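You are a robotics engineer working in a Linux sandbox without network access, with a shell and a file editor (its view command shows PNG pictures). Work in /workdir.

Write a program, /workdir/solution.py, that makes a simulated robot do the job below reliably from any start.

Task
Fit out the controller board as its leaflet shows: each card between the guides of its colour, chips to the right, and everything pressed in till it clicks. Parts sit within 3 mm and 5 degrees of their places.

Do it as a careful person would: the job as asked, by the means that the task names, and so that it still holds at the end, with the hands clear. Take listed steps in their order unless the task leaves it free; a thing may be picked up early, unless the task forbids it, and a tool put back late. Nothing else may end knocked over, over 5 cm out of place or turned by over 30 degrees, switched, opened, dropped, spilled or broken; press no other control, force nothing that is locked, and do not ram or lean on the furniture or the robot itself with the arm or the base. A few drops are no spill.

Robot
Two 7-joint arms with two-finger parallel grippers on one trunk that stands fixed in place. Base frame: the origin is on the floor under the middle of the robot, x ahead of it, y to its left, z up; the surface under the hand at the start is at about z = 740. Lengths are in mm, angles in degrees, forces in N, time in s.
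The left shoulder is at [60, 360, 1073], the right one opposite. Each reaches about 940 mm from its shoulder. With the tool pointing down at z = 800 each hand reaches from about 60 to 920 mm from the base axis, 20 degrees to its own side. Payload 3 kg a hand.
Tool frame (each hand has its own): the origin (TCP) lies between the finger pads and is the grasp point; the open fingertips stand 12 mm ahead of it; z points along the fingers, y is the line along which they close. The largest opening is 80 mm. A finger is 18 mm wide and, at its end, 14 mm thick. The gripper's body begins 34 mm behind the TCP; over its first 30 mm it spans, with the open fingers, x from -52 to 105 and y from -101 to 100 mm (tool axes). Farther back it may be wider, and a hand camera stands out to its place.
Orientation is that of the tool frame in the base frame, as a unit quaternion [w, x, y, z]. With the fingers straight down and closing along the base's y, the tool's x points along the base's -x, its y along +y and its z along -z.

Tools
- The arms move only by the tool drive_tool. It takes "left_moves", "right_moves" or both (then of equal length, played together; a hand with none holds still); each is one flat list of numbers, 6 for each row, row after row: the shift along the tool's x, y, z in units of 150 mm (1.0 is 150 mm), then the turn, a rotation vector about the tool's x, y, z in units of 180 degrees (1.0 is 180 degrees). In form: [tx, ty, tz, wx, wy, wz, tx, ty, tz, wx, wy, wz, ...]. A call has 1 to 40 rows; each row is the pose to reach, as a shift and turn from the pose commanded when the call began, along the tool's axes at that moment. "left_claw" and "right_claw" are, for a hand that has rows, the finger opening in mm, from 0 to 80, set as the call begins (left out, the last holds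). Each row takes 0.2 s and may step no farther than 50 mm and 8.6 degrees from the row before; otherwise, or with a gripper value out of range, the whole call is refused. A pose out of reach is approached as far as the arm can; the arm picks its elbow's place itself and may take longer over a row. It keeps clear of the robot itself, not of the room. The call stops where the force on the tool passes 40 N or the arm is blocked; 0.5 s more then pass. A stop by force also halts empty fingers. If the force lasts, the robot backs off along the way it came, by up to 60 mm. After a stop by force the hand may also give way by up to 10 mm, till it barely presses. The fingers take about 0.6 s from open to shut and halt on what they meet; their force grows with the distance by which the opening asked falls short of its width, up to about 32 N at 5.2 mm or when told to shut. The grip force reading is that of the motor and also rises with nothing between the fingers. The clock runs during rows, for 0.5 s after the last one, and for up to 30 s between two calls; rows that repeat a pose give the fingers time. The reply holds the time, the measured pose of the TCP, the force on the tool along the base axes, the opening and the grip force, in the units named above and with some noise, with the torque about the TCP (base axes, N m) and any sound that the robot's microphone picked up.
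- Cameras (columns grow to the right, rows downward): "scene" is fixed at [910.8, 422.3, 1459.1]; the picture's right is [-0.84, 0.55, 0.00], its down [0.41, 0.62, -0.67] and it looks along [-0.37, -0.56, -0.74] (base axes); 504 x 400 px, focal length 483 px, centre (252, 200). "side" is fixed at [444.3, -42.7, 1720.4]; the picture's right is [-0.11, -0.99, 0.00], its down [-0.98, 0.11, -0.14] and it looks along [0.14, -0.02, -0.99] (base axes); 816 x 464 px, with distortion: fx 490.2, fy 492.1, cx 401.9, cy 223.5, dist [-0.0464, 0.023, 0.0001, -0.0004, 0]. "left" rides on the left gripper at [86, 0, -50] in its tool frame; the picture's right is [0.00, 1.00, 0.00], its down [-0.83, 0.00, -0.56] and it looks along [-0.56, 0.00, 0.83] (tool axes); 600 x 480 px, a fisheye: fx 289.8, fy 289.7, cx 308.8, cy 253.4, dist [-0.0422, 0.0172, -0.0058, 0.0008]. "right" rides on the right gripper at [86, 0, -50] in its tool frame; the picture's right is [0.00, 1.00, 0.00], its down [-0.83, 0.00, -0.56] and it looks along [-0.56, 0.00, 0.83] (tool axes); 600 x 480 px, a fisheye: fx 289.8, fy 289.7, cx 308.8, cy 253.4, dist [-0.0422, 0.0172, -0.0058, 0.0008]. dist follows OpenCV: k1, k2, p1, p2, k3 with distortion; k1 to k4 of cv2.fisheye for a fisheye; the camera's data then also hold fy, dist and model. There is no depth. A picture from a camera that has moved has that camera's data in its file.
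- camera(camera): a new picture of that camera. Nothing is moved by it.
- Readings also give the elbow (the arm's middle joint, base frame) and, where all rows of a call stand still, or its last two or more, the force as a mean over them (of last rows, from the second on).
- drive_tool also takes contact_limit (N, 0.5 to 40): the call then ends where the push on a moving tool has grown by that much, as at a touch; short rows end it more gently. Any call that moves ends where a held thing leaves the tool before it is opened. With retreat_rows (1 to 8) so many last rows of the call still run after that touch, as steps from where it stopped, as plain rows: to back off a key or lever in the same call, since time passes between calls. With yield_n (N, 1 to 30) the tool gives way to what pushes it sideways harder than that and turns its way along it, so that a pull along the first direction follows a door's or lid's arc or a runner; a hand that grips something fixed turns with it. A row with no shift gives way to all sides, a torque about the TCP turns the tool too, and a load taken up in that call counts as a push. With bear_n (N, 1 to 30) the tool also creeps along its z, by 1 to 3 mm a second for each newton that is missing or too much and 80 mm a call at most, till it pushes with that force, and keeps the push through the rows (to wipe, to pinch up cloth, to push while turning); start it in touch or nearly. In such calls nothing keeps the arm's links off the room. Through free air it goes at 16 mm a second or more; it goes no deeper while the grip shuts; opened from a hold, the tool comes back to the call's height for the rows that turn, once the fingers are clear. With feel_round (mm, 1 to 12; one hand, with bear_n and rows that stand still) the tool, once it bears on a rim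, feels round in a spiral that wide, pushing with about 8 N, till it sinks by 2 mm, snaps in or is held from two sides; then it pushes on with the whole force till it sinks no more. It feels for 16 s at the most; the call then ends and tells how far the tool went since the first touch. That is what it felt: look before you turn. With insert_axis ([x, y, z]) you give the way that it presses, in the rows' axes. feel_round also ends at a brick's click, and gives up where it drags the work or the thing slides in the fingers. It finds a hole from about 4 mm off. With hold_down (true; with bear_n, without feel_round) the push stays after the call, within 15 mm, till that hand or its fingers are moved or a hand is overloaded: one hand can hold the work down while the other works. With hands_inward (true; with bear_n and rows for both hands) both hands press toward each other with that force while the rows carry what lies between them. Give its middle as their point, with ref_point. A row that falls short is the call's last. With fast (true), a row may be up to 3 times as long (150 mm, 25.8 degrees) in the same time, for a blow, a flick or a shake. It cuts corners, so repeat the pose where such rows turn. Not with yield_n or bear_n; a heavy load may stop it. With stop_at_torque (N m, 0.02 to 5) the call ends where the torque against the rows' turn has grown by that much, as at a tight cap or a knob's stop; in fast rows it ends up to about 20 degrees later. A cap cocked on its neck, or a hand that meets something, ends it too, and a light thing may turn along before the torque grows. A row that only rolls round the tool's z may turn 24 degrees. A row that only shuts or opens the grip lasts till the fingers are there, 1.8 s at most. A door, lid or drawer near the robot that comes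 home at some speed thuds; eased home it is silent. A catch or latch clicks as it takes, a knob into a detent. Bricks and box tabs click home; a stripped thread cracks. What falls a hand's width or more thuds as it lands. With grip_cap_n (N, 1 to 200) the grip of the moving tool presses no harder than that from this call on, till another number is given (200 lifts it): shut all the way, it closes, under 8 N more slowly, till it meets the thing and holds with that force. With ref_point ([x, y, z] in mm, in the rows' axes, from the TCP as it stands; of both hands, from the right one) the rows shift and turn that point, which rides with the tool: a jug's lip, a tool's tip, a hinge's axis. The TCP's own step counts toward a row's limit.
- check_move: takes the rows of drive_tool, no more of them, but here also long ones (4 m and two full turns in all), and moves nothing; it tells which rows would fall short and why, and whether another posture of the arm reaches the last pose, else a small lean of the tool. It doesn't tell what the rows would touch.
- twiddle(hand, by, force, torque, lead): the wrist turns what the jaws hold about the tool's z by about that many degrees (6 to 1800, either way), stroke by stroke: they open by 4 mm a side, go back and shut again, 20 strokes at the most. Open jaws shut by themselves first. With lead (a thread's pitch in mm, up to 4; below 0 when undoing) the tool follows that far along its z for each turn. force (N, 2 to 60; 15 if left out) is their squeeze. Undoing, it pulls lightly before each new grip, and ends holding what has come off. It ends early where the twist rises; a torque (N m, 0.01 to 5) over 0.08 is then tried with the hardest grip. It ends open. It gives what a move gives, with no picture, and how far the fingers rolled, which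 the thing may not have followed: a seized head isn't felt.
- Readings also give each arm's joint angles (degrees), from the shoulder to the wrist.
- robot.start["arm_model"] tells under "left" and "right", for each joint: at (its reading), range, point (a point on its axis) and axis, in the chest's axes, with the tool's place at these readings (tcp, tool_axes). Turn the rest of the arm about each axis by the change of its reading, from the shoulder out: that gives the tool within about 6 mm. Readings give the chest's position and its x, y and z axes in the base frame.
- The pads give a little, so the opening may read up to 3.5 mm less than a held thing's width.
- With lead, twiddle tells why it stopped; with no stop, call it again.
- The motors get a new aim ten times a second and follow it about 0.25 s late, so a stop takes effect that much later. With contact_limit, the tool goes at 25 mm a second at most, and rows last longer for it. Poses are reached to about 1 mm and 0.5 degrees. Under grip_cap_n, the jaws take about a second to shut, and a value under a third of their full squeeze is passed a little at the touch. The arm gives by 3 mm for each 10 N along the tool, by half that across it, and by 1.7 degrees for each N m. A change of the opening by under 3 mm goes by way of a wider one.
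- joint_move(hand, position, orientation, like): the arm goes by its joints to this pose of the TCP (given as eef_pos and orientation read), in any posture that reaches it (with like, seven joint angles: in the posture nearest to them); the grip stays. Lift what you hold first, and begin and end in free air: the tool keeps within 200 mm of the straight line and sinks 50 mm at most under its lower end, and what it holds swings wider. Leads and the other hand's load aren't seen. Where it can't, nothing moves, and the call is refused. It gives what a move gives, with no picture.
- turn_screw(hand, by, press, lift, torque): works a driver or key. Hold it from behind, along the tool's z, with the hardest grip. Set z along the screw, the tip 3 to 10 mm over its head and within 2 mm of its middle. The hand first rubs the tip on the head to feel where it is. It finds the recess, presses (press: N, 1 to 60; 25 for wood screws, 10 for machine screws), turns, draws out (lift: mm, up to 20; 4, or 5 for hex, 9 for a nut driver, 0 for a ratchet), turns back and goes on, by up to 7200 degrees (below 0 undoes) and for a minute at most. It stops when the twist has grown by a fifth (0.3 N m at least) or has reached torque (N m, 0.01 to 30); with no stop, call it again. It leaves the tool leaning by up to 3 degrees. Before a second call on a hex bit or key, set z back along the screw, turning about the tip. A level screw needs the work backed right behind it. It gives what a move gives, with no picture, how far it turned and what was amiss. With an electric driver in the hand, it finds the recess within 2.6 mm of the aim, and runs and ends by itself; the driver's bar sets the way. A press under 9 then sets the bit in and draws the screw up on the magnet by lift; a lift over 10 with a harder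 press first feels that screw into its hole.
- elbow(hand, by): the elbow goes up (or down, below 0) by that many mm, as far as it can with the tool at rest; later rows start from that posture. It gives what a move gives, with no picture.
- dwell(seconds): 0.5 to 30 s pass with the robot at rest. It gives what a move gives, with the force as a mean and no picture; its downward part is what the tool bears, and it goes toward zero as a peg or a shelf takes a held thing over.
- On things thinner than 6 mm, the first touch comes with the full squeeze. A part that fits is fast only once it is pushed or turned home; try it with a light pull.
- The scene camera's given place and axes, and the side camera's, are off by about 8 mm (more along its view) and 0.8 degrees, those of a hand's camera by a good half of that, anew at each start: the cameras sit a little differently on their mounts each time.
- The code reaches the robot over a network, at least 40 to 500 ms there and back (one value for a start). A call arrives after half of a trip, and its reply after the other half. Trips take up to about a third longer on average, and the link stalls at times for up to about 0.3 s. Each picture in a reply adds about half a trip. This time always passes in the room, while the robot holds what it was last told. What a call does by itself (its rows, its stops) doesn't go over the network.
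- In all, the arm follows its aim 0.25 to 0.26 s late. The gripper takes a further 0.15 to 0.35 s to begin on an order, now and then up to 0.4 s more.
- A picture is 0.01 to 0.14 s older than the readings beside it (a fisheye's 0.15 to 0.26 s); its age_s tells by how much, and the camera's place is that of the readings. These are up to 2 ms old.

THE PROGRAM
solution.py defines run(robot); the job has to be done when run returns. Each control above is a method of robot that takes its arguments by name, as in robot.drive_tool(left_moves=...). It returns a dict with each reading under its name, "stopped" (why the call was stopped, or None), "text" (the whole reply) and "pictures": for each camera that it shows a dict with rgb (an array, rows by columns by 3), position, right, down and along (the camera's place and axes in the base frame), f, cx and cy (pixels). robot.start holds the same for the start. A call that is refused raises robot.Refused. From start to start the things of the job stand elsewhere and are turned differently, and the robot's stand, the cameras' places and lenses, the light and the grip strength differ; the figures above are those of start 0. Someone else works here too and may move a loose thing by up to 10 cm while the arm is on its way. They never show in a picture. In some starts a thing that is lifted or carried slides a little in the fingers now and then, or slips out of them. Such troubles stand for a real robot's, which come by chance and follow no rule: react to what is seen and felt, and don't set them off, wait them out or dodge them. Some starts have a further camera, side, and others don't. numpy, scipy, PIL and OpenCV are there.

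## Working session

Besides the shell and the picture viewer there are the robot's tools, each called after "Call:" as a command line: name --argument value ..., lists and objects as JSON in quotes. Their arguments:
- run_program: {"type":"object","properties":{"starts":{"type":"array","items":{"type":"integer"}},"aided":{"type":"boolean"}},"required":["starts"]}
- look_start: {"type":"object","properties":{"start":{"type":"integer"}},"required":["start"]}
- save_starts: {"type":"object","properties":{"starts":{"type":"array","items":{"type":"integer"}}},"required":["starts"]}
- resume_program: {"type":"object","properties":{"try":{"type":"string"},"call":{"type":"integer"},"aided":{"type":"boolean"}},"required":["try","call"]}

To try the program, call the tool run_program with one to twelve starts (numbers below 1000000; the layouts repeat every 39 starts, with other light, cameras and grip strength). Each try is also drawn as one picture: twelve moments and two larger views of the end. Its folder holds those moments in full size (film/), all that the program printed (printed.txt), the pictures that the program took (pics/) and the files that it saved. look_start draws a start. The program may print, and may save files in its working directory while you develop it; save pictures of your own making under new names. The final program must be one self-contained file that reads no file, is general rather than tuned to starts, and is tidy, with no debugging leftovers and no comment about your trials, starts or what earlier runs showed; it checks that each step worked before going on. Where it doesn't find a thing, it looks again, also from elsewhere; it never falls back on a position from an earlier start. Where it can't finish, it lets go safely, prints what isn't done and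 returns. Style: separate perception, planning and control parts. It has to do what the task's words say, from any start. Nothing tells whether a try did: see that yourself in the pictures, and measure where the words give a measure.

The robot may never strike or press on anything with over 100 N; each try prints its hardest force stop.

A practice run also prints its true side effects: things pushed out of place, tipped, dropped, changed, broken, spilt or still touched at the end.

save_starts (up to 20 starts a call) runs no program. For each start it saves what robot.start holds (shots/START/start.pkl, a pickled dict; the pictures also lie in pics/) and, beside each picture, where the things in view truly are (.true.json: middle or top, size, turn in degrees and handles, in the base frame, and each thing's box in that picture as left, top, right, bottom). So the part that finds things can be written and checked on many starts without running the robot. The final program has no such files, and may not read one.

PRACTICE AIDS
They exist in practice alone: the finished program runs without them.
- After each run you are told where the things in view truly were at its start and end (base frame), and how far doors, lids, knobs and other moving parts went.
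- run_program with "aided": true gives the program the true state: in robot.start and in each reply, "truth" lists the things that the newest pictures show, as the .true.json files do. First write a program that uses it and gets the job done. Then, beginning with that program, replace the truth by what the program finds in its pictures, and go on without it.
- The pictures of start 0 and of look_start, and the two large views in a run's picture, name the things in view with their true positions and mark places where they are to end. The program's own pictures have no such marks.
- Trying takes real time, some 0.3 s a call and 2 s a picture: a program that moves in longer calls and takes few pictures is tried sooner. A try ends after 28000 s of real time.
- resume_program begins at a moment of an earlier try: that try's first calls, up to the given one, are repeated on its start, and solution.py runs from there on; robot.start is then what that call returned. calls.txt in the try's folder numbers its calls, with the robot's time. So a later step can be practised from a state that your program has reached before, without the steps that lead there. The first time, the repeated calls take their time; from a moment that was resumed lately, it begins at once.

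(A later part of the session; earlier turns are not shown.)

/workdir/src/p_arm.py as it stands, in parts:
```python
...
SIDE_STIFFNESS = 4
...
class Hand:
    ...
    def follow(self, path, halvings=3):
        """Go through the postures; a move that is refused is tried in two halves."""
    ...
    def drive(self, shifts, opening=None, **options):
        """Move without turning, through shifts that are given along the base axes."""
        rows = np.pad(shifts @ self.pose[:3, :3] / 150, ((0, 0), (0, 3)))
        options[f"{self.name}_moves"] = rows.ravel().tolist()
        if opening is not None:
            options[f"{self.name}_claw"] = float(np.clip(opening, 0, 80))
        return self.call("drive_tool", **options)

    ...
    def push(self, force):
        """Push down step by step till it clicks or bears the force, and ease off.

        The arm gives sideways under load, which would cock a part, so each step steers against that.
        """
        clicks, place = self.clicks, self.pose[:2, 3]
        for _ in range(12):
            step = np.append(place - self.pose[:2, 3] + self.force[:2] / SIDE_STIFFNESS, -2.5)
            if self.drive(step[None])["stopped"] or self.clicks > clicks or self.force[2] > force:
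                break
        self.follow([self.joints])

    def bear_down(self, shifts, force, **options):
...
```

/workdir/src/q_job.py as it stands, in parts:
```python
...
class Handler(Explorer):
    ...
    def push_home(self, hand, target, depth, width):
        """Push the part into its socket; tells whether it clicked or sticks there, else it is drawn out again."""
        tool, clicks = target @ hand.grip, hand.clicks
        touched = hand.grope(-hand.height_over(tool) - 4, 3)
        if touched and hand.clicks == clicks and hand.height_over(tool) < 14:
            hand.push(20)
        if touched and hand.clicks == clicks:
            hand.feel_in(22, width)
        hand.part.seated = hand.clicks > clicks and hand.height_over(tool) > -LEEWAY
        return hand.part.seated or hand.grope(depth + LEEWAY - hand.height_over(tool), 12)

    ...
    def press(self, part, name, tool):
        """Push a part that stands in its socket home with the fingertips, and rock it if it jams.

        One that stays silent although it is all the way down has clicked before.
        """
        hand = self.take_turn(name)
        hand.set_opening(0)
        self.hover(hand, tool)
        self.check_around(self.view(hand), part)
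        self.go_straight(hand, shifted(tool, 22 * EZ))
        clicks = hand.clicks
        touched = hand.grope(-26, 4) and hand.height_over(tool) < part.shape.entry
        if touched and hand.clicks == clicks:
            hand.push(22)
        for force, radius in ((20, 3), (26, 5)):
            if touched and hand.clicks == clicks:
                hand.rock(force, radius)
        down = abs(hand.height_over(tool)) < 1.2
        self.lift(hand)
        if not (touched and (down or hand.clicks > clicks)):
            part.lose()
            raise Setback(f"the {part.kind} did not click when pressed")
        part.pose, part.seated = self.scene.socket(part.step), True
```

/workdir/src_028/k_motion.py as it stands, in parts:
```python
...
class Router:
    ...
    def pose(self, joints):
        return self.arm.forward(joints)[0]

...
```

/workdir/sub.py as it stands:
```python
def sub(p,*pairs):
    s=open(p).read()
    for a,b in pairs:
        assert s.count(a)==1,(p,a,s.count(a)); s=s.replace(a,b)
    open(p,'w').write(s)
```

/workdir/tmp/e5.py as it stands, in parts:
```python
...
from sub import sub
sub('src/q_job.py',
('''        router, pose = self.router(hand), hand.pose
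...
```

```bash
cd /workdir && grep -A22 'PICK.*relay' runs/029_start528/log.txt | cut -c1-150 | head -50
```

```text
PICK #139 relay [745.9,-383.5,767.5] right w28 open42 tilt5 cost4.9
    #140 262s r drive [738.3,-109.8,862.1] F[0.,0.3,-0.6] w41.3 
    v24 track relay [-0.2,0.2,-0.] [-0.,0.,0.4] g0.44
    #145 270s r grope4 [746.,-382.6,781.9] F[0.7,-0.5,0.1] w41.3 
    #146 272s r drive [745.9,-382.5,781.9] F[0.1,-0.1,0.7] w27.6 
    #147 274s r grope2.5 [745.7,-383.1,810.2] F[0.1,-0.3,0.2] w27.6 
  PLACE #149 home tool[763.,-159.4,796.9] tilt5 rel42
    v25 TRUE [-0.6,-0.1,0.] tilt 0 vs 0
    #155 287s r grope3 [762.6,-159.,807.] F[-1.,0.2,-0.9] w27.6 the force on the tool changed by as much as was as
    #156 288s r drive [763.3,-159.6,806.1] F[1.,-3.,2.4] w27.6 
    #157 289s r drive [762.9,-159.5,804.8] F[0.7,-1.1,3.5] w27.6 
    #158 290s r drive [762.9,-159.4,804.] F[0.8,-1.8,5.6] w27.6 
    #159 291s r drive [763.,-159.5,802.7] F[-1.1,-2.2,8.8] w27.6 
    #160 292s r drive [763.1,-159.5,801.9] F[-1.6,-1.2,12.4] w27.6 
    #161 293s r drive [763.1,-159.2,800.8] F[0.5,-1.6,13.9] w27.6 
    #162 294s r drive [762.6,-159.2,797.7] F[3.2,-0.3,12.6] w27.6 heard: snap 
    #164 297s r drive [762.6,-159.2,797.6] F[-0.8,0.3,-0.6] w42.7 
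PICK #166 relay [631.2,-346.1,767.5] right w28 open42 tilt0 cost4.8
    #167 301s r drive [763.2,-159.4,862.9] F[-0.3,-0.1,0.6] w42.7 
    v26 track relay [0.1,-0.2,-0.] [0.,0.,-0.2] g0.43
    #173 315s r grope4 [631.4,-346.2,779.2] F[0.1,0.2,0.1] w42.7 
    #174 317s r drive [631.4,-346.3,779.3] F[-0.5,-0.6,0.] w27.4 
    #175 319s r grope2.5 [631.1,-346.1,807.4] F[-0.7,0.1,-0.5] w27.4 
  PLACE #177 home tool[762.9,-205.7,794.3] tilt0 rel42
    v27 TRUE [0.7,-0.3,0.1] tilt 0 vs 0
    #182 329s r grope3 [763.6,-205.4,803.9] F[0.5,-0.1,-0.3] w27.4 the force on the tool changed by as much as was as
    #183 330s r drive [763.5,-205.4,802.4] F[-0.1,1.6,2.7] w27.4 
    #184 331s r drive [763.3,-205.6,801.4] F[-0.4,1.1,3.5] w27.4 
    #185 332s r drive [763.4,-205.5,800.4] F[-1.3,-0.8,6.1] w27.4 
    #186 333s r drive [763.3,-205.3,799.5] F[-2.5,-1.2,9.7] w27.4 
    #187 334s r drive [763.,-205.4,798.7] F[-2.7,-0.6,12.3] w27.4 
    #188 335s r drive [763.3,-205.6,796.2] F[-3.,0.6,12.5] w27.4 
    #189 336s r drive [763.5,-205.2,794.6] F[-2.1,-1.2,12.8] w27.4 heard: snap 
    #191 339s r drive [763.5,-205.3,794.5] F[-0.3,-0.4,0.1] w42.8 
PICK #193 memory cell [474.3,-150.,757.] right w17 open31 tilt5 cost4.4
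    #194 347s r drive [763.5,-205.2,862.] F[-0.9,-0.2,-0.3] w31.7 
    v28 track memory cell [0.4,0.2,0.] [-0.,0.,-0.] g0.76
    #199 356s r grope4 [474.,-150.6,764.1] F[-0.6,-0.2,-0.1] w31.7 
    #200 357s r drive [474.1,-150.5,764.2] F[0.1,0.,-0.1] w16.2 
    #201 360s r grope2.5 [474.3,-149.3,792.7] F[0.6,0.4,-0.1] w16.2 
```

```bash
cd /workdir && python - <<'EOF'
from sub import sub
sub('src/p_arm.py',
('''        clicks, place = self.clicks, self.pose[:2, 3]
        for _ in range(12):
            step = np.append(place - self.pose[:2, 3] + self.force[:2] / SIDE_STIFFNESS, -2.5)
            if self.drive(step[None])["stopped"] or self.clicks > clicks or self.force[2] > force:
                break
        self.follow([self.joints])
''','''        clicks, place, aim = self.clicks, self.pose[:2, 3], self.pose[:3, 3]
        for _ in range(12):
            step = np.append(place - self.pose[:2, 3] + self.force[:2] / SIDE_STIFFNESS, -2.5)
            if self.drive(step[None])["stopped"]:
                return
            aim = aim + step
            if self.clicks > clicks or self.force[2] > force:
                break
        self.drive((self.pose[:3, 3] - aim)[None])
'''))
sub('src/q_job.py',('hand.push(20)','hand.push(17)'),('hand.push(22)','hand.push(20)'))
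EOF
python build.py log.py; cat src/k_motion.py
```

```text
# ======================================================================================
# Planning
# ======================================================================================

MARGINS = (12, 8, 5, 3, 2, 1)
MARGIN_COSTS = np.array([0, 0.2, 0.6, 1.4, 3, 6, np.inf])
SAFE_HEIGHT = TABLE + 110
DOWN = np.diag([-1.0, 1, -1])


class Kinematics:
    """Joint angles to tool poses and back, for many poses at once."""

    def __init__(self, start, hand):
        model = start["arm_model"][hand]
        chest = frame(start["chest position"], np.transpose(start["chest axes"]))
        self.axes = unit(np.array(model["axis"]) @ chest[:3, :3].T)
        self.points = carry(chest, np.array(model["point"], float))
        self.tool = chest @ frame(model["tcp"], np.transpose(model["tool_axes"]))
        self.at = np.array(model["at"])
        self.low, self.high = np.transpose(model["range"]) + [[6], [-6]]
        self.cross = np.cross(np.eye(3), self.axes[:, None])
        self.shoulder = self.points[0]
        self.side = np.sign(self.shoulder[1])

    def forward(self, joints):
        """The tool's poses, and a point on and the direction of each joint's axis."""
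        angles = np.radians(joints - self.at)[..., None, None]
        turns = np.eye(3) + np.sin(angles) * self.cross + (1 - np.cos(angles)) * (self.cross @ self.cross)
        steps = frame(self.points - (turns @ self.points[..., None])[..., 0], turns)
        links = [steps[..., 0, :, :]]
        for i in range(1, 7):
            links.append(links[-1] @ steps[..., i, :, :])
        links = np.stack(links, -3)
        points = (links[..., :3, :3] @ self.points[..., None])[..., 0] + links[..., :3, 3]
        return links[..., -1, :, :] @ self.tool, points, (links[..., :3, :3] @ self.axes[..., None])[..., 0]

    def solve(self, poses, seeds, rounds=25):
        """Joint angles near the seeds that reach the poses, and whether they do.

        A joint that runs into its limit leaves the work to the others.
        """
        joints = wanted = np.clip(seeds, self.low, self.high)
        for _ in range(rounds):
            tool, points, axes = self.forward(joints)
            twist = np.cross(tool[:, :3, :3], poses[:, :3, :3], axis=1).sum(2) / 2
            facing = np.einsum("nij,nij->n", tool[:, :3, :3], poses[:, :3, :3]) > 1
            twist = np.where(facing[:, None], twist, unit(twist))
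            error = np.hstack([(poses[:, :3, 3] - tool[:, :3, 3]) / 300, twist])
            if np.abs(error).max() < 2e-4:
                break
            jacobian = np.concatenate([np.cross(axes, tool[:, None, :3, 3] - points) / 300, axes], 2)
            weighted = jacobian * np.where(joints == wanted, [1, 1, 0.15, 1, 1, 1, 1], 0.005)[..., None]
            damping = (1e-4 + 0.05 * (error ** 2).sum(1))[:, None, None] * np.eye(6)
            step = weighted @ np.linalg.solve(np.swapaxes(jacobian, 1, 2) @ weighted + damping, error[..., None])
            wanted = joints + np.clip(np.degrees(step[..., 0]), -30, 30)
            joints = np.clip(wanted, self.low, self.high)
        return joints, np.abs(error).max(1) < 1e-3

    def seeds(self, poses, swivel):
        """A posture with the elbow up, turned toward each pose."""
        wrist = poses[:, :3, 3] - 207 * poses[:, :3, 2] - self.shoulder
        bearing = np.degrees(np.arctan2(wrist[:, 1], wrist[:, 0]))
        joints = np.tile([0.0, 30, swivel, 100, 0, 50, 0], (len(poses), 1))
        joints[:, 0] = bearing * self.axes[0, 2] - swivel * 0.7
        tool, _, axes = self.forward(joints)
        a, b = tool[:, :3, :2], poses[:, :3, :2]
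        sine = np.einsum("nij,ni->n", np.cross(a, b, axis=1), axes[:, 6])
        roll = np.degrees(np.arctan2(sine, np.einsum("nij,nij->n", a, b)))
        middle = (self.low[6] + self.high[6]) / 2
        joints[:, 6] = (roll - middle + 180) % 360 - 180 + middle
        return joints

    def stretch(self, poses):
        """The least distance from shoulder to wrist that each pose needs."""
        axis = poses[..., :3, 2]
        offset = poses[..., :3, 3] - 207 * axis - self.shoulder
        along = (offset * axis).sum(-1)
        return np.hypot(along, np.linalg.norm(offset - along[..., None] * axis, axis=-1) - 88)

    def bulk(self, joints):
        """Points on the skin of the elbow, the forearm and the wrist."""
        tool, points, _ = self.forward(joints)
        elbow, wrist = points[:, 3], points[:, 4]
        balls = ((elbow, 128), (0.6 * elbow + 0.4 * wrist, 105), (0.25 * elbow + 0.75 * wrist, 105), (wrist, 75),
                 (carry(tool, -190 * EZ), 65))
        ways = unit(grid((-1, 0, 1), (-1, 0, 1), (-1, 0)))
        return np.concatenate([centre[:, None] + radius * ways for centre, radius in balls], 1)


class Terrain:
    """The height of everything as seen from above, grown sideways by each of the margins."""

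    CORNER, SIZE = np.array([100, -900]), np.array([1200, 1600])

    def __init__(self, groups):
        height = np.full(self.SIZE, TABLE, np.float32)
        solids = join(groups)
        for pose, half, is_round in zip(solids.pose, solids.half, solids.round):
            if half.min() > 0.3:
                self.stamp(height, pose, np.maximum(half, 3), is_round)
        self.height, self.levels = height, {}
        for margin in range(1, MARGINS[0] + 1):
            shape = cv2.MORPH_RECT if margin % 5 in (2, 4) else cv2.MORPH_CROSS
            height = cv2.dilate(height, cv2.getStructuringElement(shape, (3, 3)))
            if margin in MARGINS:
                self.levels[margin] = height.ravel()

    def stamp(self, height, pose, half, is_round):
        extent = np.abs(pose[:3, :3]) @ half
        low, high = (np.clip(np.rint(pose[:2, 3] + side * (extent[:2] + 1)) - self.CORNER, 0, self.SIZE).astype(int)
                     for side in (-1, 1))
        patch, top = height[low[0]:high[0], low[1]:high[1]], pose[2, 3] + extent[2]
        if patch.size > 1e5 and pose[2, 2] > 0.999:
            np.maximum(patch, top, out=patch)
        elif patch.size:
            above = grid(np.arange(low[0], high[0]), np.arange(low[1], high[1]), [top + 1]) + [*self.CORNER, 0]
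            drop = pierce(carry(inverse(pose), above), -pose[2, :3], half, is_round)
            np.maximum(patch, (top + 1 - drop).reshape(patch.shape), out=patch)

    def cells(self, points):
        x, y = (np.clip(points[..., k] + (0.5 - self.CORNER[k]).item(), 0, self.SIZE[k] - 1).astype(np.int32)
                for k in (0, 1))
        return x * self.SIZE[1].item() + y

    def room(self, points, skim=False):
        """For each set of points, the index of the widest margin that it keeps.

        Points that skim may come close to what is right under them.
        """
        cells, heights = self.cells(points).ravel(), points[..., 2].ravel()
        tight = np.flatnonzero(heights < self.levels[MARGINS[0]][cells] + MARGINS[0])
        rank = np.zeros(len(points), int)
        for margin in MARGINS:
            tight = tight[heights[tight] < self.levels[margin][cells[tight]] + (0.7 if skim else margin)]
            rank[np.unique(tight // points.shape[1])] += 1
        return rank

    def room_at(self, poses, points, skim=False):
        """The same for points that are carried to each of the poses."""
        poses, points = poses.astype(np.float32), points.astype(np.float32)
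        return np.concatenate([self.room(carry(poses[k:k + 400], points), skim) for k in range(0, len(poses) + 1, 400)])

    def free_spots(self, low, high, count=3):
        """Places between two corners with much bare table around them."""
        room = cv2.distanceTransform((self.height < TABLE + 1).astype(np.uint8), cv2.DIST_L2, 5)
        places = grid(np.arange(low[0], high[0], 10), np.arange(low[1], high[1], 10))
        room = np.minimum(room.ravel()[self.cells(places)], 125)
        score = np.where(room > 40, room - 0.1 * np.linalg.norm(places - places.mean(0), axis=1), -np.inf)
        spots = []
        while len(spots) < count and score.max() > -np.inf:
            spots.append(places[score.argmax()])
            score[np.linalg.norm(places - spots[-1], axis=1) < 150] = -np.inf
        return spots


def hand_skin():
    """Points on the shut fingers, and on the rest of the hand with some room to spare."""
    fingers, rest = hand_solids(0.02)
    tips = np.unique(fingers.lattice(6, skin=True)[0].round(2), axis=0)
    fine, coarse = (rest.lattice(step, inset=-1.5, skin=True)[0] for step in (8, 16))
    return tips, np.vstack([fine[fine[:, 2] > -53], coarse[coarse[:, 2] <= -53]])


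FINGER_SKIN, HAND_SKIN = hand_skin()


def finger_skin(opening):
    return FINGER_SKIN + np.outer(np.sign(FINGER_SKIN[:, 1]), EY * opening / 2)


class Router:
    """Postures and joint paths of one arm that keep clear of the terrain."""

    def __init__(self, arm, terrain, opening=0.0, load=np.zeros((0, 3))):
        self.arm, self.terrain = arm, terrain
        self.skin = np.vstack([finger_skin(opening), load, HAND_SKIN])

    def postures(self, poses, rise=0):
        """Joint angles for each pose, from which the tool can also rise, and what they cost."""
        joints, costs = np.zeros((len(poses), 7)), np.full(len(poses), np.inf)
        for swivel, penalty in ((0, 0), (-30, 0.3), (30, 0.5), (-60, 0.8), (-90, 1.2)):
            rows = np.flatnonzero((costs > penalty + 0.5) & (self.arm.stretch(poses) < 717))
            if not len(rows):
                break
            low, reached = self.arm.solve(poses[rows], self.arm.seeds(poses[rows], swivel))
            high, risen = self.arm.solve(shifted(poses[rows], rise * EZ), low)
            free = self.terrain.room(np.hstack([self.arm.bulk(low), self.arm.bulk(high)])) == 0
            bent = np.clip(1.5 - np.abs(low[:, 5]) / 15, 0, 2) + np.clip(np.abs(low[:, 4]) / 40 - 1.5, 0, 2)
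            slack = np.minimum([low, high] - self.arm.low, self.arm.high - [low, high]).min((0, 2))
            cost = penalty + bent + np.clip(1.5 - slack / 4, 0, 2)
            cost[~(reached & risen & free & (np.abs(high - low).max(1) < 45))] = np.inf
            better = cost < costs[rows]
            joints[rows[better]], costs[rows[better]] = low[better], cost[better]
        return joints, costs

    def follow(self, joints, pose):
        """The posture at a pose near the given one, or None."""
        found, reached = self.arm.solve(pose[None], joints[None])
        return found[0] if reached[0] else None

    def pose(self, joints):
        return self.arm.forward(joints)[0]

    def rise(self, poses):
        """How far the hand and its load have to rise to be over all that may stand on the table."""
        return SAFE_HEIGHT - poses[..., 2, 3] - (poses[..., 2, :3] @ self.skin.T).min(-1)

    def approach(self, pose):
        """From how high above a pose the hand has to move with care."""
        rises = np.arange(10, 101, 5)
        return rises[self.terrain.room_at(shifted(pose, np.outer(rises, EZ)), self.skin).clip(1).argmin()]

    def room(self, path):
        return np.maximum(self.terrain.room_at(self.pose(path), self.skin), self.terrain.room(self.arm.bulk(path)))

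    def is_free(self, start, goal):
        path = np.linspace(start, goal, int(np.abs(goal - start).max() / 1.5) + 3)
        rank, rise = self.room(path), self.rise(self.pose(path))
        return rank.max() <= max(1, rank[0], rank[-1]) and rank[1:-1].max() < len(MARGINS) \
            and rise.max() <= max(12, rise[0] + 1, rise[-1] + 1)

    def bow(self, start, goal):
        """How far the tool strays from the straight line, and how far it sinks under its lower end."""
        places = self.pose(np.linspace(start, goal, 9))[:, :3, 3]
        stray = np.linalg.norm(np.cross(places - places[0], unit(places[-1] - places[0])), axis=1).max()
        return stray, places[[0, -1], 2].min() - places[:, 2].min()

    def straight(self, start, pose, tolerance):
        """Postures along a straight line to the pose, or None."""
        goal = self.follow(start, pose)
        if goal is None or self.bow(start, goal)[0] <= tolerance:
            return None if goal is None else [goal]
        here = self.pose(start)
        first = self.straight(start, nudged(here, difference(here, pose) / 2), tolerance)
        second = first and self.straight(first[-1], pose, tolerance)
        return second and first + second

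    def split(self, start, goal):
        stray, sink = self.bow(start, goal)
        if stray < 150 and sink < 35 and np.abs(goal - start).max() < 140:
            return [goal]
        return self.split(start, (start + goal) / 2) + self.split((start + goal) / 2, goal)

    def route(self, start, goal):
        """Postures that lead from start to goal, over higher ground where need be, or None."""
        def raised(joints, rise):
            higher = self.follow(joints, shifted(self.pose(joints), rise * EZ)) if rise else None
            return [] if higher is None else [higher]

        middle = (start + goal) / 2
        tucked = np.array([middle[0], -15, 0, 120, 0, 70, middle[6]])
        rises = sorted(itertools.product((0, 50, 110, 190), repeat=2), key=lambda pair: sum(pair) + 60 * all(pair))
        for via, (first, last) in itertools.product(([], [tucked]), rises):
            stops = [start] + raised(start, first) + via + raised(goal, last) + [goal]
            if all(self.is_free(a, b) for a, b in zip(stops, stops[1:])):
                return [joints for a, b in zip(stops, stops[1:]) for joints in self.split(a, b)]
        return None


def viewpoints(mount, target, distance, yaw, pitch):
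    """Poses of the tool that aim its camera at the target, from the one asked for to easier ones."""
    poses = []
    for farther, lean, share in ((0, 0, 1), (25, 0, 1), (0, 15, 1), (30, 15, 1), (30, 25, 1), (30, 25, 0.7),
                                 (70, 30, 0.5)):
        rotation = turn(-lean * EY) @ turn(share * yaw * EZ) @ turn(pitch * EY) @ DOWN
        poses.append(frame(target - rotation @ (mount[:3, 3] + (distance + farther) * mount[:3, 2]), rotation))
    return np.array(poses)
```

Call:
run_program --starts '[602,607,612,613,620,623,598,615,606,595,604,593]' --aided true

```text
start 602: the program ran to its end; ended at 848 s after 494 calls; force stops 0; side effects: none; picture: runs/030_start602/film.png
truly, at the start (base frame, mm): white circuit card middle [636.0, 87.0, 787.0], turned -90.0 degrees; red circuit card middle [636.0, 14.0, 787.0], turned -90.0 degrees; yellow circuit card middle [636.0, 158.0, 787.0], turned -90.0 degrees; green circuit card middle [636.0, 50.0, 787.0], turned -90.0 degrees; blue circuit card middle [636.0, 122.0, 787.0], turned -90.0 degrees; relay middle [576.0, 229.0, 762.0], turned -36.0 degrees; blade fuse middle [536.0, -66.0, 744.0], turned -107.0 degrees; relay middle [768.0, -270.0, 762.0], turned 97.0 degrees; blade fuse middle [595.0, -64.0, 744.0], turned 52.0 degrees; green loop plug middle [710.0, -387.0, 759.0], turned -164.0 degrees; orange loop plug middle [827.0, -307.0, 759.0], turned -16.0 degrees; capacitor middle [485.0, -252.0, 763.0], turned -51.0 degrees; memory cell middle [681.0, -298.0, 757.0], turned -155.0 degrees; card stand middle [636.0, 89.0, 753.0], turned -90.0 degrees; parts block middle [675.0, -119.0, 747.0], turned -90.0 degrees
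truly, at the end (base frame, mm): white circuit card middle [838.0, 134.0, 797.0], turned -90.0 degrees; red circuit card middle [838.0, 97.0, 797.0], turned -90.0 degrees; yellow circuit card middle [838.0, 61.0, 797.0], turned -90.0 degrees; green circuit card middle [838.0, 25.0, 797.0], turned -90.0 degrees; blue circuit card middle [838.0, -11.0, 797.0], turned -90.0 degrees; relay middle [864.0, -105.0, 777.0], turned 90.0 degrees; blade fuse middle [814.0, -58.0, 770.0], turned 90.0 degrees; relay middle [863.0, -58.0, 777.0], turned 90.0 degrees; blade fuse middle [814.0, -105.0, 771.0], turned 90.0 degrees; green loop plug middle [765.0, -50.0, 775.0], turned 90.0 degrees; orange loop plug middle [765.0, -108.0, 774.0], turned -89.0 degrees; capacitor middle [860.0, -153.0, 776.0], turned 147.0 degrees; memory cell middle [795.0, -153.0, 770.0], turned 162.0 degrees; force sensor middle [685.0, 525.0, 752.0], turned -90.0 degrees
All parts have clicked home.
cpu 123 sim 848 calls 494

start 607: the program ran to its end; ended at 902 s after 540 calls; force stops 0; side effects: none; picture: runs/030_start607/film.png
truly, at the start (base frame, mm): white circuit card middle [675.0, 124.0, 787.0], turned -88.0 degrees; red circuit card middle [678.0, 50.0, 787.0], turned -88.0 degrees; yellow circuit card middle [673.0, 194.0, 787.0], turned -88.0 degrees; green circuit card middle [677.0, 86.0, 787.0], turned -88.0 degrees; blue circuit card middle [674.0, 158.0, 787.0], turned -88.0 degrees; relay middle [703.0, -391.0, 762.0], turned 40.0 degrees; blade fuse middle [694.0, -272.0, 744.0], turned -25.0 degrees; relay middle [549.0, 60.0, 762.0], turned -139.0 degrees; blade fuse middle [721.0, -141.0, 746.0], turned 180.0 degrees; green loop plug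 middle [744.0, -214.0, 759.0], turned 158.0 degrees; orange loop plug middle [907.0, -245.0, 759.0], turned 11.0 degrees; capacitor middle [808.0, -348.0, 763.0], turned 94.0 degrees; memory cell middle [698.0, -6.0, 757.0], turned -56.0 degrees; card stand middle [675.0, 126.0, 753.0], turned -88.0 degrees; parts block middle [675.0, -118.0, 747.0], turned -90.0 degrees; force sensor middle [685.0, 525.0, 752.0], turned -90.0 degrees
truly, at the end (base frame, mm): white circuit card middle [838.0, 135.0, 797.0], turned -90.0 degrees; red circuit card middle [838.0, 97.0, 797.0], turned -90.0 degrees; yellow circuit card middle [838.0, 61.0, 797.0], turned -90.0 degrees; green circuit card middle [838.0, 25.0, 797.0], turned -90.0 degrees; blue circuit card middle [838.0, -11.0, 797.0], turned -90.0 degrees; relay middle [864.0, -104.0, 778.0], turned -90.0 degrees; blade fuse middle [814.0, -58.0, 770.0], turned 90.0 degrees; relay middle [863.0, -57.0, 777.0], turned -90.0 degrees; blade fuse middle [814.0, -105.0, 771.0], turned -90.0 degrees; green loop plug middle [765.0, -49.0, 774.0], turned 90.0 degrees; orange loop plug middle [765.0, -108.0, 775.0], turned 91.0 degrees; capacitor middle [860.0, -153.0, 776.0], turned 86.0 degrees; memory cell middle [795.0, -153.0, 770.0], turned 74.0 degrees; force sensor middle [685.0, 525.0, 752.0], turned -90.0 degrees
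Trying again, as the right arm was stopped on its way.
All parts have clicked home.
cpu 132 sim 902 calls 540

start 612: the program ran to its end; ended at 931 s after 627 calls; force stops 0; side effects: none; picture: runs/030_start612/film.png
truly, at the start (base frame, mm): white circuit card middle [605.0, 90.0, 787.0], turned -90.0 degrees; red circuit card middle [605.0, 16.0, 787.0], turned -90.0 degrees; yellow circuit card middle [606.0, 160.0, 787.0], turned -90.0 degrees; green circuit card middle [605.0, 52.0, 787.0], turned -90.0 degrees; blue circuit card middle [606.0, 124.0, 787.0], turned -90.0 degrees; relay middle [578.0, -201.0, 762.0], turned 77.0 degrees; blade fuse middle [704.0, -244.0, 744.0], turned 87.0 degrees; relay middle [699.0, 32.0, 762.0], turned 86.0 degrees; blade fuse middle [843.0, -255.0, 744.0], turned -73.0 degrees; green loop plug middle [772.0, -225.0, 759.0], turned 61.0 degrees; orange loop plug middle [860.0, -318.0, 759.0], turned 153.0 degrees; capacitor middle [938.0, -310.0, 763.0], turned 17.0 degrees; memory cell middle [598.0, -50.0, 757.0], turned -24.0 degrees; card stand middle [605.0, 92.0, 753.0], turned -90.0 degrees; parts block middle [675.0, -118.0, 747.0], turned -90.0 degrees
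truly, at the end (base frame, mm): white circuit card middle [838.0, 135.0, 797.0], turned -90.0 degrees; red circuit card middle [838.0, 97.0, 797.0], turned -90.0 degrees; yellow circuit card middle [838.0, 61.0, 797.0], turned -90.0 degrees; green circuit card middle [838.0, 25.0, 797.0], turned -90.0 degrees; blue circuit card middle [838.0, -11.0, 797.0], turned -90.0 degrees; relay middle [863.0, -58.0, 778.0], turned -90.0 degrees; blade fuse middle [814.0, -58.0, 770.0], turned 90.0 degrees; relay middle [863.0, -105.0, 777.0], turned 90.0 degrees; blade fuse middle [814.0, -105.0, 770.0], turned 90.0 degrees; green loop plug middle [765.0, -50.0, 775.0], turned 90.0 degrees; orange loop plug middle [765.0, -108.0, 774.0], turned -90.0 degrees; capacitor middle [860.0, -153.0, 776.0], turned 90.0 degrees; memory cell middle [795.0, -153.0, 770.0], turned -106.0 degrees; force sensor middle [685.0, 525.0, 752.0], turned -90.0 degrees
Trying again, as something is no longer where it was.
All parts have clicked home.
cpu 183 sim 931 calls 627

start 613: the program ran to its end; ended at 1086 s after 646 calls; force stops 0; side effects: none; picture: runs/030_start613/film.png
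truly, at the start (base frame, mm): white circuit card middle [656.0, 45.0, 787.0], turned -90.0 degrees; red circuit card middle [657.0, -29.0, 787.0], turned -90.0 degrees; yellow circuit card middle [656.0, 115.0, 787.0], turned -90.0 degrees; green circuit card middle [657.0, 7.0, 787.0], turned -90.0 degrees; blue circuit card middle [656.0, 79.0, 787.0], turned -90.0 degrees; relay middle [694.0, -323.0, 762.0], turned 45.0 degrees; blade fuse middle [565.0, 99.0, 744.0], turned 7.0 degrees; relay middle [525.0, -176.0, 762.0], turned -82.0 degrees; blade fuse middle [718.0, -149.0, 746.0], turned 0.0 degrees; green loop plug middle [822.0, -283.0, 759.0], turned -6.0 degrees; orange loop plug middle [500.0, -282.0, 759.0], turned 117.0 degrees; capacitor middle [785.0, -335.0, 763.0], turned 121.0 degrees; memory cell middle [859.0, -318.0, 757.0], turned -172.0 degrees; card stand middle [656.0, 46.0, 753.0], turned -90.0 degrees; parts block middle [675.0, -169.0, 747.0], turned -90.0 degrees; force sensor middle [685.0, 475.0, 752.0], turned -90.0 degrees
truly, at the end (base frame, mm): white circuit card middle [838.0, 84.0, 797.0], turned -90.0 degrees; red circuit card middle [838.0, 47.0, 797.0], turned -90.0 degrees; yellow circuit card middle [838.0, 11.0, 797.0], turned -90.0 degrees; green circuit card middle [838.0, -25.0, 797.0], turned -90.0 degrees; blue circuit card middle [838.0, -61.0, 797.0], turned -90.0 degrees; relay middle [863.0, -155.0, 777.0], turned -90.0 degrees; blade fuse middle [814.0, -108.0, 770.0], turned 90.0 degrees; relay middle [863.0, -108.0, 777.0], turned 90.0 degrees; blade fuse middle [814.0, -155.0, 770.0], turned -90.0 degrees; green loop plug middle [765.0, -100.0, 774.0], turned -90.0 degrees; orange loop plug middle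 [765.0, -158.0, 774.0], turned -90.0 degrees; capacitor middle [860.0, -203.0, 776.0], turned 139.0 degrees; memory cell middle [795.0, -203.0, 770.0], turned -50.0 degrees; force sensor middle [685.0, 475.0, 752.0], turned -90.0 degrees
Trying again, as something is no longer where it was.
Trying again, as the fuse did not go in.
Trying again, as the fingers met something beside the fuse.
All parts have clicked home.
cpu 139 sim 1086 calls 646

start 620: the program ran to its end; ended at 820 s after 458 calls; force stops 0; side effects: none; picture: runs/030_start620/film.png
truly, at the start (base frame, mm): white circuit card middle [628.0, 133.0, 787.0], turned -74.0 degrees; red circuit card middle [648.0, 62.0, 787.0], turned -74.0 degrees; yellow circuit card middle [608.0, 200.0, 787.0], turned -74.0 degrees; green circuit card middle [638.0, 97.0, 787.0], turned -74.0 degrees; blue circuit card middle [618.0, 166.0, 787.0], turned -74.0 degrees; relay middle [560.0, -182.0, 762.0], turned 166.0 degrees; blade fuse middle [616.0, -238.0, 744.0], turned 134.0 degrees; relay middle [530.0, -60.0, 762.0], turned -74.0 degrees; blade fuse middle [847.0, -238.0, 744.0], turned -31.0 degrees; green loop plug middle [587.0, -19.0, 759.0], turned -167.0 degrees; orange loop plug middle [847.0, -308.0, 759.0], turned -47.0 degrees; capacitor middle [922.0, -319.0, 763.0], turned -150.0 degrees; memory cell middle [639.0, -343.0, 757.0], turned 142.0 degrees; card stand middle [627.0, 135.0, 753.0], turned -74.0 degrees; parts block middle [675.0, -119.0, 747.0], turned -90.0 degrees
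truly, at the end (base frame, mm): white circuit card middle [838.0, 134.0, 797.0], turned -90.0 degrees; red circuit card middle [838.0, 97.0, 797.0], turned -90.0 degrees; yellow circuit card middle [838.0, 61.0, 797.0], turned -90.0 degrees; green circuit card middle [838.0, 25.0, 797.0], turned -90.0 degrees; blue circuit card middle [838.0, -11.0, 797.0], turned -90.0 degrees; relay middle [863.0, -58.0, 777.0], turned -90.0 degrees; blade fuse middle [814.0, -58.0, 770.0], turned 90.0 degrees; relay middle [863.0, -105.0, 777.0], turned 90.0 degrees; blade fuse middle [814.0, -105.0, 770.0], turned 90.0 degrees; green loop plug middle [765.0, -50.0, 774.0], turned 90.0 degrees; orange loop plug middle [765.0, -108.0, 774.0], turned -90.0 degrees; capacitor middle [860.0, -153.0, 776.0], turned -106.0 degrees; memory cell middle [795.0, -153.0, 770.0], turned 129.0 degrees; force sensor middle [685.0, 525.0, 752.0], turned -90.0 degrees
All parts have clicked home.
cpu 114 sim 819 calls 458

start 623: the program ran to its end; ended at 777 s after 480 calls; force stops 0; side effects: none; picture: runs/030_start623/film.png
truly, at the start (base frame, mm): white circuit card middle [635.0, 108.0, 787.0], turned -89.0 degrees; red circuit card middle [636.0, 34.0, 787.0], turned -89.0 degrees; yellow circuit card middle [635.0, 178.0, 787.0], turned -89.0 degrees; green circuit card middle [636.0, 70.0, 787.0], turned -89.0 degrees; blue circuit card middle [635.0, 142.0, 787.0], turned -89.0 degrees; relay middle [561.0, -98.0, 762.0], turned -25.0 degrees; blade fuse middle [866.0, -321.0, 744.0], turned -70.0 degrees; relay middle [653.0, -312.0, 762.0], turned 161.0 degrees; blade fuse middle [593.0, -30.0, 744.0], turned 131.0 degrees; green loop plug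 middle [825.0, -251.0, 759.0], turned -89.0 degrees; orange loop plug middle [797.0, -334.0, 759.0], turned -163.0 degrees; capacitor middle [587.0, -166.0, 763.0], turned 174.0 degrees; memory cell middle [609.0, -109.0, 757.0], turned -32.0 degrees; parts block middle [675.0, -118.0, 747.0], turned -90.0 degrees; card stand middle [635.0, 110.0, 753.0], turned -89.0 degrees
truly, at the end (base frame, mm): white circuit card middle [838.0, 135.0, 797.0], turned -90.0 degrees; red circuit card middle [838.0, 97.0, 797.0], turned -90.0 degrees; yellow circuit card middle [838.0, 61.0, 797.0], turned -90.0 degrees; green circuit card middle [838.0, 25.0, 797.0], turned -90.0 degrees; blue circuit card middle [838.0, -11.0, 797.0], turned -90.0 degrees; relay middle [863.0, -105.0, 777.0], turned 90.0 degrees; blade fuse middle [814.0, -105.0, 771.0], turned 90.0 degrees; relay middle [863.0, -58.0, 777.0], turned -90.0 degrees; blade fuse middle [814.0, -58.0, 771.0], turned 90.0 degrees; green loop plug middle [765.0, -49.0, 774.0], turned -90.0 degrees; orange loop plug middle [765.0, -107.0, 774.0], turned 90.0 degrees; capacitor middle [860.0, -153.0, 776.0], turned 35.0 degrees; memory cell middle [795.0, -153.0, 770.0], turned 154.0 degrees; force sensor middle [685.0, 525.0, 752.0], turned -90.0 degrees
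All parts have clicked home.
cpu 118 sim 777 calls 480

start 598: the program ran to its end; ended at 703 s after 429 calls; force stops 0; side effects: none; picture: runs/030_start598/film.png
truly, at the start (base frame, mm): white circuit card middle [625.0, 13.0, 787.0], turned -90.0 degrees; red circuit card middle [625.0, -60.0, 787.0], turned -90.0 degrees; yellow circuit card middle [625.0, 84.0, 787.0], turned -90.0 degrees; green circuit card middle [625.0, -24.0, 787.0], turned -90.0 degrees; blue circuit card middle [625.0, 48.0, 787.0], turned -90.0 degrees; relay middle [476.0, -233.0, 762.0], turned 56.0 degrees; blade fuse middle [837.0, -355.0, 744.0], turned 61.0 degrees; relay middle [511.0, -89.0, 762.0], turned -152.0 degrees; blade fuse middle [664.0, -117.0, 744.0], turned -127.0 degrees; green loop plug middle [532.0, -176.0, 759.0], turned -152.0 degrees; orange loop plug middle [595.0, -352.0, 759.0], turned -172.0 degrees; capacitor middle [729.0, -404.0, 763.0], turned -72.0 degrees; memory cell middle [547.0, -437.0, 757.0], turned -32.0 degrees; card stand middle [625.0, 15.0, 753.0], turned -90.0 degrees; parts block middle [625.0, -218.0, 747.0], turned -90.0 degrees
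truly, at the end (base frame, mm): white circuit card middle [788.0, 35.0, 797.0], turned -90.0 degrees; red circuit card middle [788.0, -3.0, 797.0], turned -90.0 degrees; yellow circuit card middle [788.0, -39.0, 797.0], turned -90.0 degrees; green circuit card middle [788.0, -75.0, 797.0], turned -90.0 degrees; blue circuit card middle [788.0, -111.0, 797.0], turned -90.0 degrees; relay middle [813.0, -204.0, 777.0], turned -90.0 degrees; blade fuse middle [764.0, -158.0, 771.0], turned -90.0 degrees; relay middle [813.0, -157.0, 777.0], turned 90.0 degrees; blade fuse middle [764.0, -205.0, 770.0], turned 90.0 degrees; green loop plug middle [715.0, -149.0, 774.0], turned 90.0 degrees; orange loop plug middle [715.0, -207.0, 774.0], turned 90.0 degrees; capacitor middle [810.0, -252.0, 776.0], turned -168.0 degrees; memory cell middle [745.0, -253.0, 770.0], turned -64.0 degrees; force sensor middle [635.0, 425.0, 752.0], turned -90.0 degrees; parts block middle [625.0, -218.0, 747.0], turned -90.0 degrees; stop button middle [715.0, 420.0, 752.0], turned -90.0 degrees
All parts have clicked home.
cpu 124 sim 702 calls 429

start 615: the program ran to its end; ended at 734 s after 453 calls; force stops 0; side effects: none; picture: runs/030_start615/film.png
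truly, at the start (base frame, mm): white circuit card middle [620.0, 7.0, 787.0], turned -86.0 degrees; red circuit card middle [625.0, -67.0, 787.0], turned -86.0 degrees; yellow circuit card middle [615.0, 77.0, 787.0], turned -86.0 degrees; green circuit card middle [622.0, -31.0, 787.0], turned -86.0 degrees; blue circuit card middle [617.0, 41.0, 787.0], turned -86.0 degrees; relay middle [613.0, -409.0, 762.0], turned 114.0 degrees; blade fuse middle [491.0, -32.0, 744.0], turned -165.0 degrees; relay middle [820.0, -319.0, 762.0], turned 43.0 degrees; blade fuse middle [671.0, -247.0, 744.0], turned -155.0 degrees; green loop plug middle [553.0, -133.0, 759.0], turned -46.0 degrees; orange loop plug middle [497.0, -232.0, 759.0], turned -6.0 degrees; capacitor middle [478.0, -137.0, 763.0], turned 99.0 degrees; memory cell middle [647.0, -115.0, 757.0], turned 84.0 degrees; parts block middle [625.0, -218.0, 747.0], turned -90.0 degrees; card stand middle [620.0, 9.0, 753.0], turned -86.0 degrees; force sensor middle [635.0, 425.0, 752.0], turned -90.0 degrees
truly, at the end (base frame, mm): white circuit card middle [788.0, 35.0, 797.0], turned -90.0 degrees; red circuit card middle [788.0, -3.0, 797.0], turned -90.0 degrees; yellow circuit card middle [788.0, -39.0, 797.0], turned -90.0 degrees; green circuit card middle [788.0, -75.0, 797.0], turned -90.0 degrees; blue circuit card middle [788.0, -111.0, 797.0], turned -90.0 degrees; relay middle [813.0, -158.0, 777.0], turned 90.0 degrees; blade fuse middle [765.0, -158.0, 771.0], turned -90.0 degrees; relay middle [813.0, -205.0, 777.0], turned 90.0 degrees; blade fuse middle [764.0, -205.0, 771.0], turned 90.0 degrees; green loop plug middle [715.0, -150.0, 774.0], turned -90.0 degrees; orange loop plug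 middle [715.0, -208.0, 774.0], turned 90.0 degrees; capacitor middle [810.0, -253.0, 776.0], turned -122.0 degrees; memory cell middle [745.0, -253.0, 770.0], turned 111.0 degrees; force sensor middle [635.0, 425.0, 752.0], turned -90.0 degrees; parts block middle [625.0, -218.0, 747.0], turned -90.0 degrees; stop button middle [715.0, 420.0, 752.0], turned -90.0 degrees
Trying again, as the right arm was stopped on its way.
All parts have clicked home.
cpu 116 sim 734 calls 453

start 606: the program ran to its end; ended at 1096 s after 730 calls; force stops 0; side effects: none; picture: runs/030_start606/film.png
truly, at the start (base frame, mm): white circuit card middle [554.0, 36.0, 787.0], turned -90.0 degrees; red circuit card middle [554.0, -37.0, 787.0], turned -90.0 degrees; yellow circuit card middle [553.0, 107.0, 787.0], turned -90.0 degrees; green circuit card middle [554.0, -1.0, 787.0], turned -90.0 degrees; blue circuit card middle [554.0, 71.0, 787.0], turned -90.0 degrees; relay middle [632.0, -346.0, 762.0], turned 169.0 degrees; blade fuse middle [567.0, -106.0, 744.0], turned -158.0 degrees; relay middle [746.0, -383.0, 762.0], turned -123.0 degrees; blade fuse middle [616.0, -98.0, 745.0], turned 23.0 degrees; green loop plug middle [883.0, -398.0, 759.0], turned 9.0 degrees; orange loop plug middle [534.0, -341.0, 759.0], turned 167.0 degrees; capacitor middle [707.0, -483.0, 763.0], turned -170.0 degrees; memory cell middle [474.0, -150.0, 757.0], turned 115.0 degrees; parts block middle [575.0, -218.0, 747.0], turned -90.0 degrees; card stand middle [554.0, 38.0, 753.0], turned -90.0 degrees; force sensor middle [585.0, 425.0, 752.0], turned -90.0 degrees
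truly, at the end (base frame, mm): white circuit card middle [738.0, 35.0, 797.0], turned -90.0 degrees; red circuit card middle [738.0, -3.0, 797.0], turned -90.0 degrees; yellow circuit card middle [738.0, -39.0, 797.0], turned -90.0 degrees; green circuit card middle [738.0, -75.0, 797.0], turned -90.0 degrees; blue circuit card middle [738.0, -111.0, 797.0], turned -90.0 degrees; relay middle [763.0, -204.0, 777.0], turned 90.0 degrees; blade fuse middle [714.0, -205.0, 770.0], turned 90.0 degrees; relay middle [763.0, -158.0, 777.0], turned 90.0 degrees; blade fuse middle [714.0, -158.0, 770.0], turned -90.0 degrees; green loop plug middle [665.0, -149.0, 775.0], turned 90.0 degrees; orange loop plug middle [665.0, -207.0, 774.0], turned -90.0 degrees; capacitor middle [760.0, -253.0, 777.0], turned -15.0 degrees; memory cell middle [695.0, -253.0, 770.0], turned -49.0 degrees; force sensor middle [585.0, 425.0, 752.0], turned -90.0 degrees; parts block middle [575.0, -218.0, 747.0], turned -90.0 degrees; stop button middle [665.0, 420.0, 752.0], turned -90.0 degrees
Trying again, as the red card has left the fingers.
Trying again, as the red card is caught on something.
Trying again, as the yellow card has left the fingers.
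Trying again, as the right arm was stopped on its way.
Trying again, as the fingers did not close on the orange plug as expected.
Trying again, as the right arm has no free way.
Trying again, as the right arm has no free way.
Trying again, as the right arm was stopped on its way.
All parts have clicked home.
cpu 184 sim 1096 calls 730

start 595: the program ran to its end; ended at 721 s after 481 calls; force stops 0; side effects: none; picture: runs/030_start595/film.png
truly, at the start (base frame, mm): white circuit card middle [567.0, 76.0, 787.0], turned -84.0 degrees; red circuit card middle [574.0, 3.0, 787.0], turned -84.0 degrees; yellow circuit card middle [560.0, 146.0, 787.0], turned -84.0 degrees; green circuit card middle [571.0, 38.0, 787.0], turned -84.0 degrees; blue circuit card middle [563.0, 110.0, 787.0], turned -84.0 degrees; relay middle [483.0, -61.0, 762.0], turned 7.0 degrees; blade fuse middle [623.0, -382.0, 744.0], turned -55.0 degrees; relay middle [709.0, 228.0, 762.0], turned -26.0 degrees; blade fuse middle [727.0, -325.0, 744.0], turned 43.0 degrees; green loop plug middle [562.0, -423.0, 759.0], turned 130.0 degrees; orange loop plug middle [433.0, 1.0, 759.0], turned 84.0 degrees; capacitor middle [439.0, -200.0, 763.0], turned -114.0 degrees; memory cell middle [783.0, -298.0, 757.0], turned 14.0 degrees; parts block middle [575.0, -169.0, 747.0], turned -90.0 degrees; card stand middle [567.0, 78.0, 753.0], turned -84.0 degrees; controller leaflet middle [943.0, -1.0, 873.0], turned -89.0 degrees
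truly, at the end (base frame, mm): white circuit card middle [738.0, 84.0, 797.0], turned -90.0 degrees; red circuit card middle [738.0, 47.0, 797.0], turned -90.0 degrees; yellow circuit card middle [738.0, 11.0, 797.0], turned -90.0 degrees; green circuit card middle [738.0, -25.0, 797.0], turned -90.0 degrees; blue circuit card middle [738.0, -61.0, 797.0], turned -90.0 degrees; relay middle [763.0, -108.0, 777.0], turned -90.0 degrees; blade fuse middle [714.0, -108.0, 770.0], turned -90.0 degrees; relay middle [763.0, -155.0, 777.0], turned 90.0 degrees; blade fuse middle [714.0, -155.0, 770.0], turned -90.0 degrees; green loop plug middle [665.0, -100.0, 775.0], turned 90.0 degrees; orange loop plug middle [665.0, -158.0, 775.0], turned -90.0 degrees; capacitor middle [760.0, -203.0, 776.0], turned 140.0 degrees; memory cell middle [695.0, -203.0, 770.0], turned -143.0 degrees; force sensor middle [585.0, 475.0, 752.0], turned -90.0 degrees; stop button middle [665.0, 470.0, 752.0], turned -90.0 degrees; parts block middle [575.0, -168.0, 747.0], turned -90.0 degrees
Trying again, as the green card is caught on something.
All parts have clicked home.
cpu 156 sim 721 calls 481

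start 604: the program ran to its end; ended at 615 s after 427 calls; force stops 0; side effects: none; picture: runs/030_start604/film.png
truly, at the start (base frame, mm): white circuit card middle [621.0, 133.0, 787.0], turned -94.0 degrees; red circuit card middle [617.0, 60.0, 787.0], turned -94.0 degrees; yellow circuit card middle [626.0, 204.0, 787.0], turned -94.0 degrees; green circuit card middle [619.0, 96.0, 787.0], turned -94.0 degrees; blue circuit card middle [624.0, 168.0, 787.0], turned -94.0 degrees; relay middle [638.0, 8.0, 762.0], turned -138.0 degrees; blade fuse middle [510.0, 30.0, 744.0], turned -160.0 degrees; relay middle [513.0, -37.0, 762.0], turned -165.0 degrees; blade fuse middle [494.0, -250.0, 744.0], turned 25.0 degrees; green loop plug middle [535.0, -88.0, 759.0], turned -91.0 degrees; orange loop plug middle [580.0, -11.0, 759.0], turned 28.0 degrees; capacitor middle [735.0, -316.0, 763.0], turned -124.0 degrees; memory cell middle [689.0, -252.0, 757.0], turned 14.0 degrees; card stand middle [621.0, 135.0, 753.0], turned -94.0 degrees; parts block middle [625.0, -119.0, 747.0], turned -90.0 degrees; force sensor middle [635.0, 525.0, 752.0], turned -90.0 degrees
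truly, at the end (base frame, mm): white circuit card middle [788.0, 134.0, 797.0], turned -90.0 degrees; red circuit card middle [788.0, 97.0, 797.0], turned -90.0 degrees; yellow circuit card middle [788.0, 61.0, 797.0], turned -90.0 degrees; green circuit card middle [788.0, 25.0, 797.0], turned -90.0 degrees; blue circuit card middle [788.0, -11.0, 797.0], turned -90.0 degrees; relay middle [813.0, -58.0, 777.0], turned 90.0 degrees; blade fuse middle [764.0, -58.0, 770.0], turned 90.0 degrees; relay middle [813.0, -105.0, 778.0], turned 90.0 degrees; blade fuse middle [764.0, -105.0, 771.0], turned 90.0 degrees; green loop plug middle [715.0, -50.0, 775.0], turned 90.0 degrees; orange loop plug middle [715.0, -108.0, 774.0], turned -90.0 degrees; capacitor middle [810.0, -153.0, 777.0], turned -91.0 degrees; memory cell middle [745.0, -153.0, 770.0], turned 51.0 degrees; force sensor middle [635.0, 525.0, 752.0], turned -90.0 degrees; stop button middle [715.0, 520.0, 752.0], turned -90.0 degrees
All parts have clicked home.
cpu 114 sim 615 calls 427

start 593: the program ran to its end; ended at 757 s after 486 calls; force stops 0; side effects: none; picture: runs/030_start593/film.png
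truly, at the start (base frame, mm): white circuit card middle [576.0, 80.0, 787.0], turned -83.0 degrees; red circuit card middle [585.0, 6.0, 787.0], turned -83.0 degrees; yellow circuit card middle [568.0, 149.0, 787.0], turned -83.0 degrees; green circuit card middle [581.0, 42.0, 787.0], turned -83.0 degrees; blue circuit card middle [572.0, 114.0, 787.0], turned -83.0 degrees; relay middle [843.0, -318.0, 762.0], turned 172.0 degrees; blade fuse middle [840.0, -233.0, 758.0], turned 127.0 degrees; relay middle [659.0, -296.0, 762.0], turned -177.0 degrees; blade fuse middle [561.0, -98.0, 744.0], turned 144.0 degrees; green loop plug middle [460.0, -154.0, 759.0], turned 84.0 degrees; orange loop plug middle [500.0, -96.0, 759.0], turned -115.0 degrees; capacitor middle [780.0, -302.0, 763.0], turned 141.0 degrees; memory cell middle [595.0, -298.0, 757.0], turned -64.0 degrees; card stand middle [576.0, 81.0, 753.0], turned -83.0 degrees; parts block middle [625.0, -168.0, 747.0], turned -90.0 degrees
truly, at the end (base frame, mm): white circuit card middle [788.0, 85.0, 797.0], turned -90.0 degrees; red circuit card middle [788.0, 47.0, 797.0], turned -90.0 degrees; yellow circuit card middle [788.0, 11.0, 797.0], turned -90.0 degrees; green circuit card middle [788.0, -25.0, 797.0], turned -90.0 degrees; blue circuit card middle [788.0, -61.0, 797.0], turned -90.0 degrees; relay middle [813.0, -155.0, 777.0], turned 90.0 degrees; blade fuse middle [764.0, -108.0, 770.0], turned -90.0 degrees; relay middle [813.0, -108.0, 777.0], turned 90.0 degrees; blade fuse middle [764.0, -155.0, 771.0], turned -90.0 degrees; green loop plug middle [715.0, -100.0, 774.0], turned -90.0 degrees; orange loop plug middle [715.0, -158.0, 774.0], turned -90.0 degrees; capacitor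 middle [810.0, -203.0, 776.0], turned -59.0 degrees; memory cell middle [745.0, -203.0, 770.0], turned 74.0 degrees; force sensor middle [635.0, 475.0, 752.0], turned -90.0 degrees; stop button middle [715.0, 470.0, 752.0], turned -90.0 degrees; parts block middle [625.0, -168.0, 747.0], turned -90.0 degrees
Trying again, as the right arm was stopped on its way.
Trying again, as the right arm has no free way.
Trying again, as something is no longer where it was.
Trying again, as the right arm was stopped on its way.
All parts have clicked home.
cpu 132 sim 757 calls 485
```

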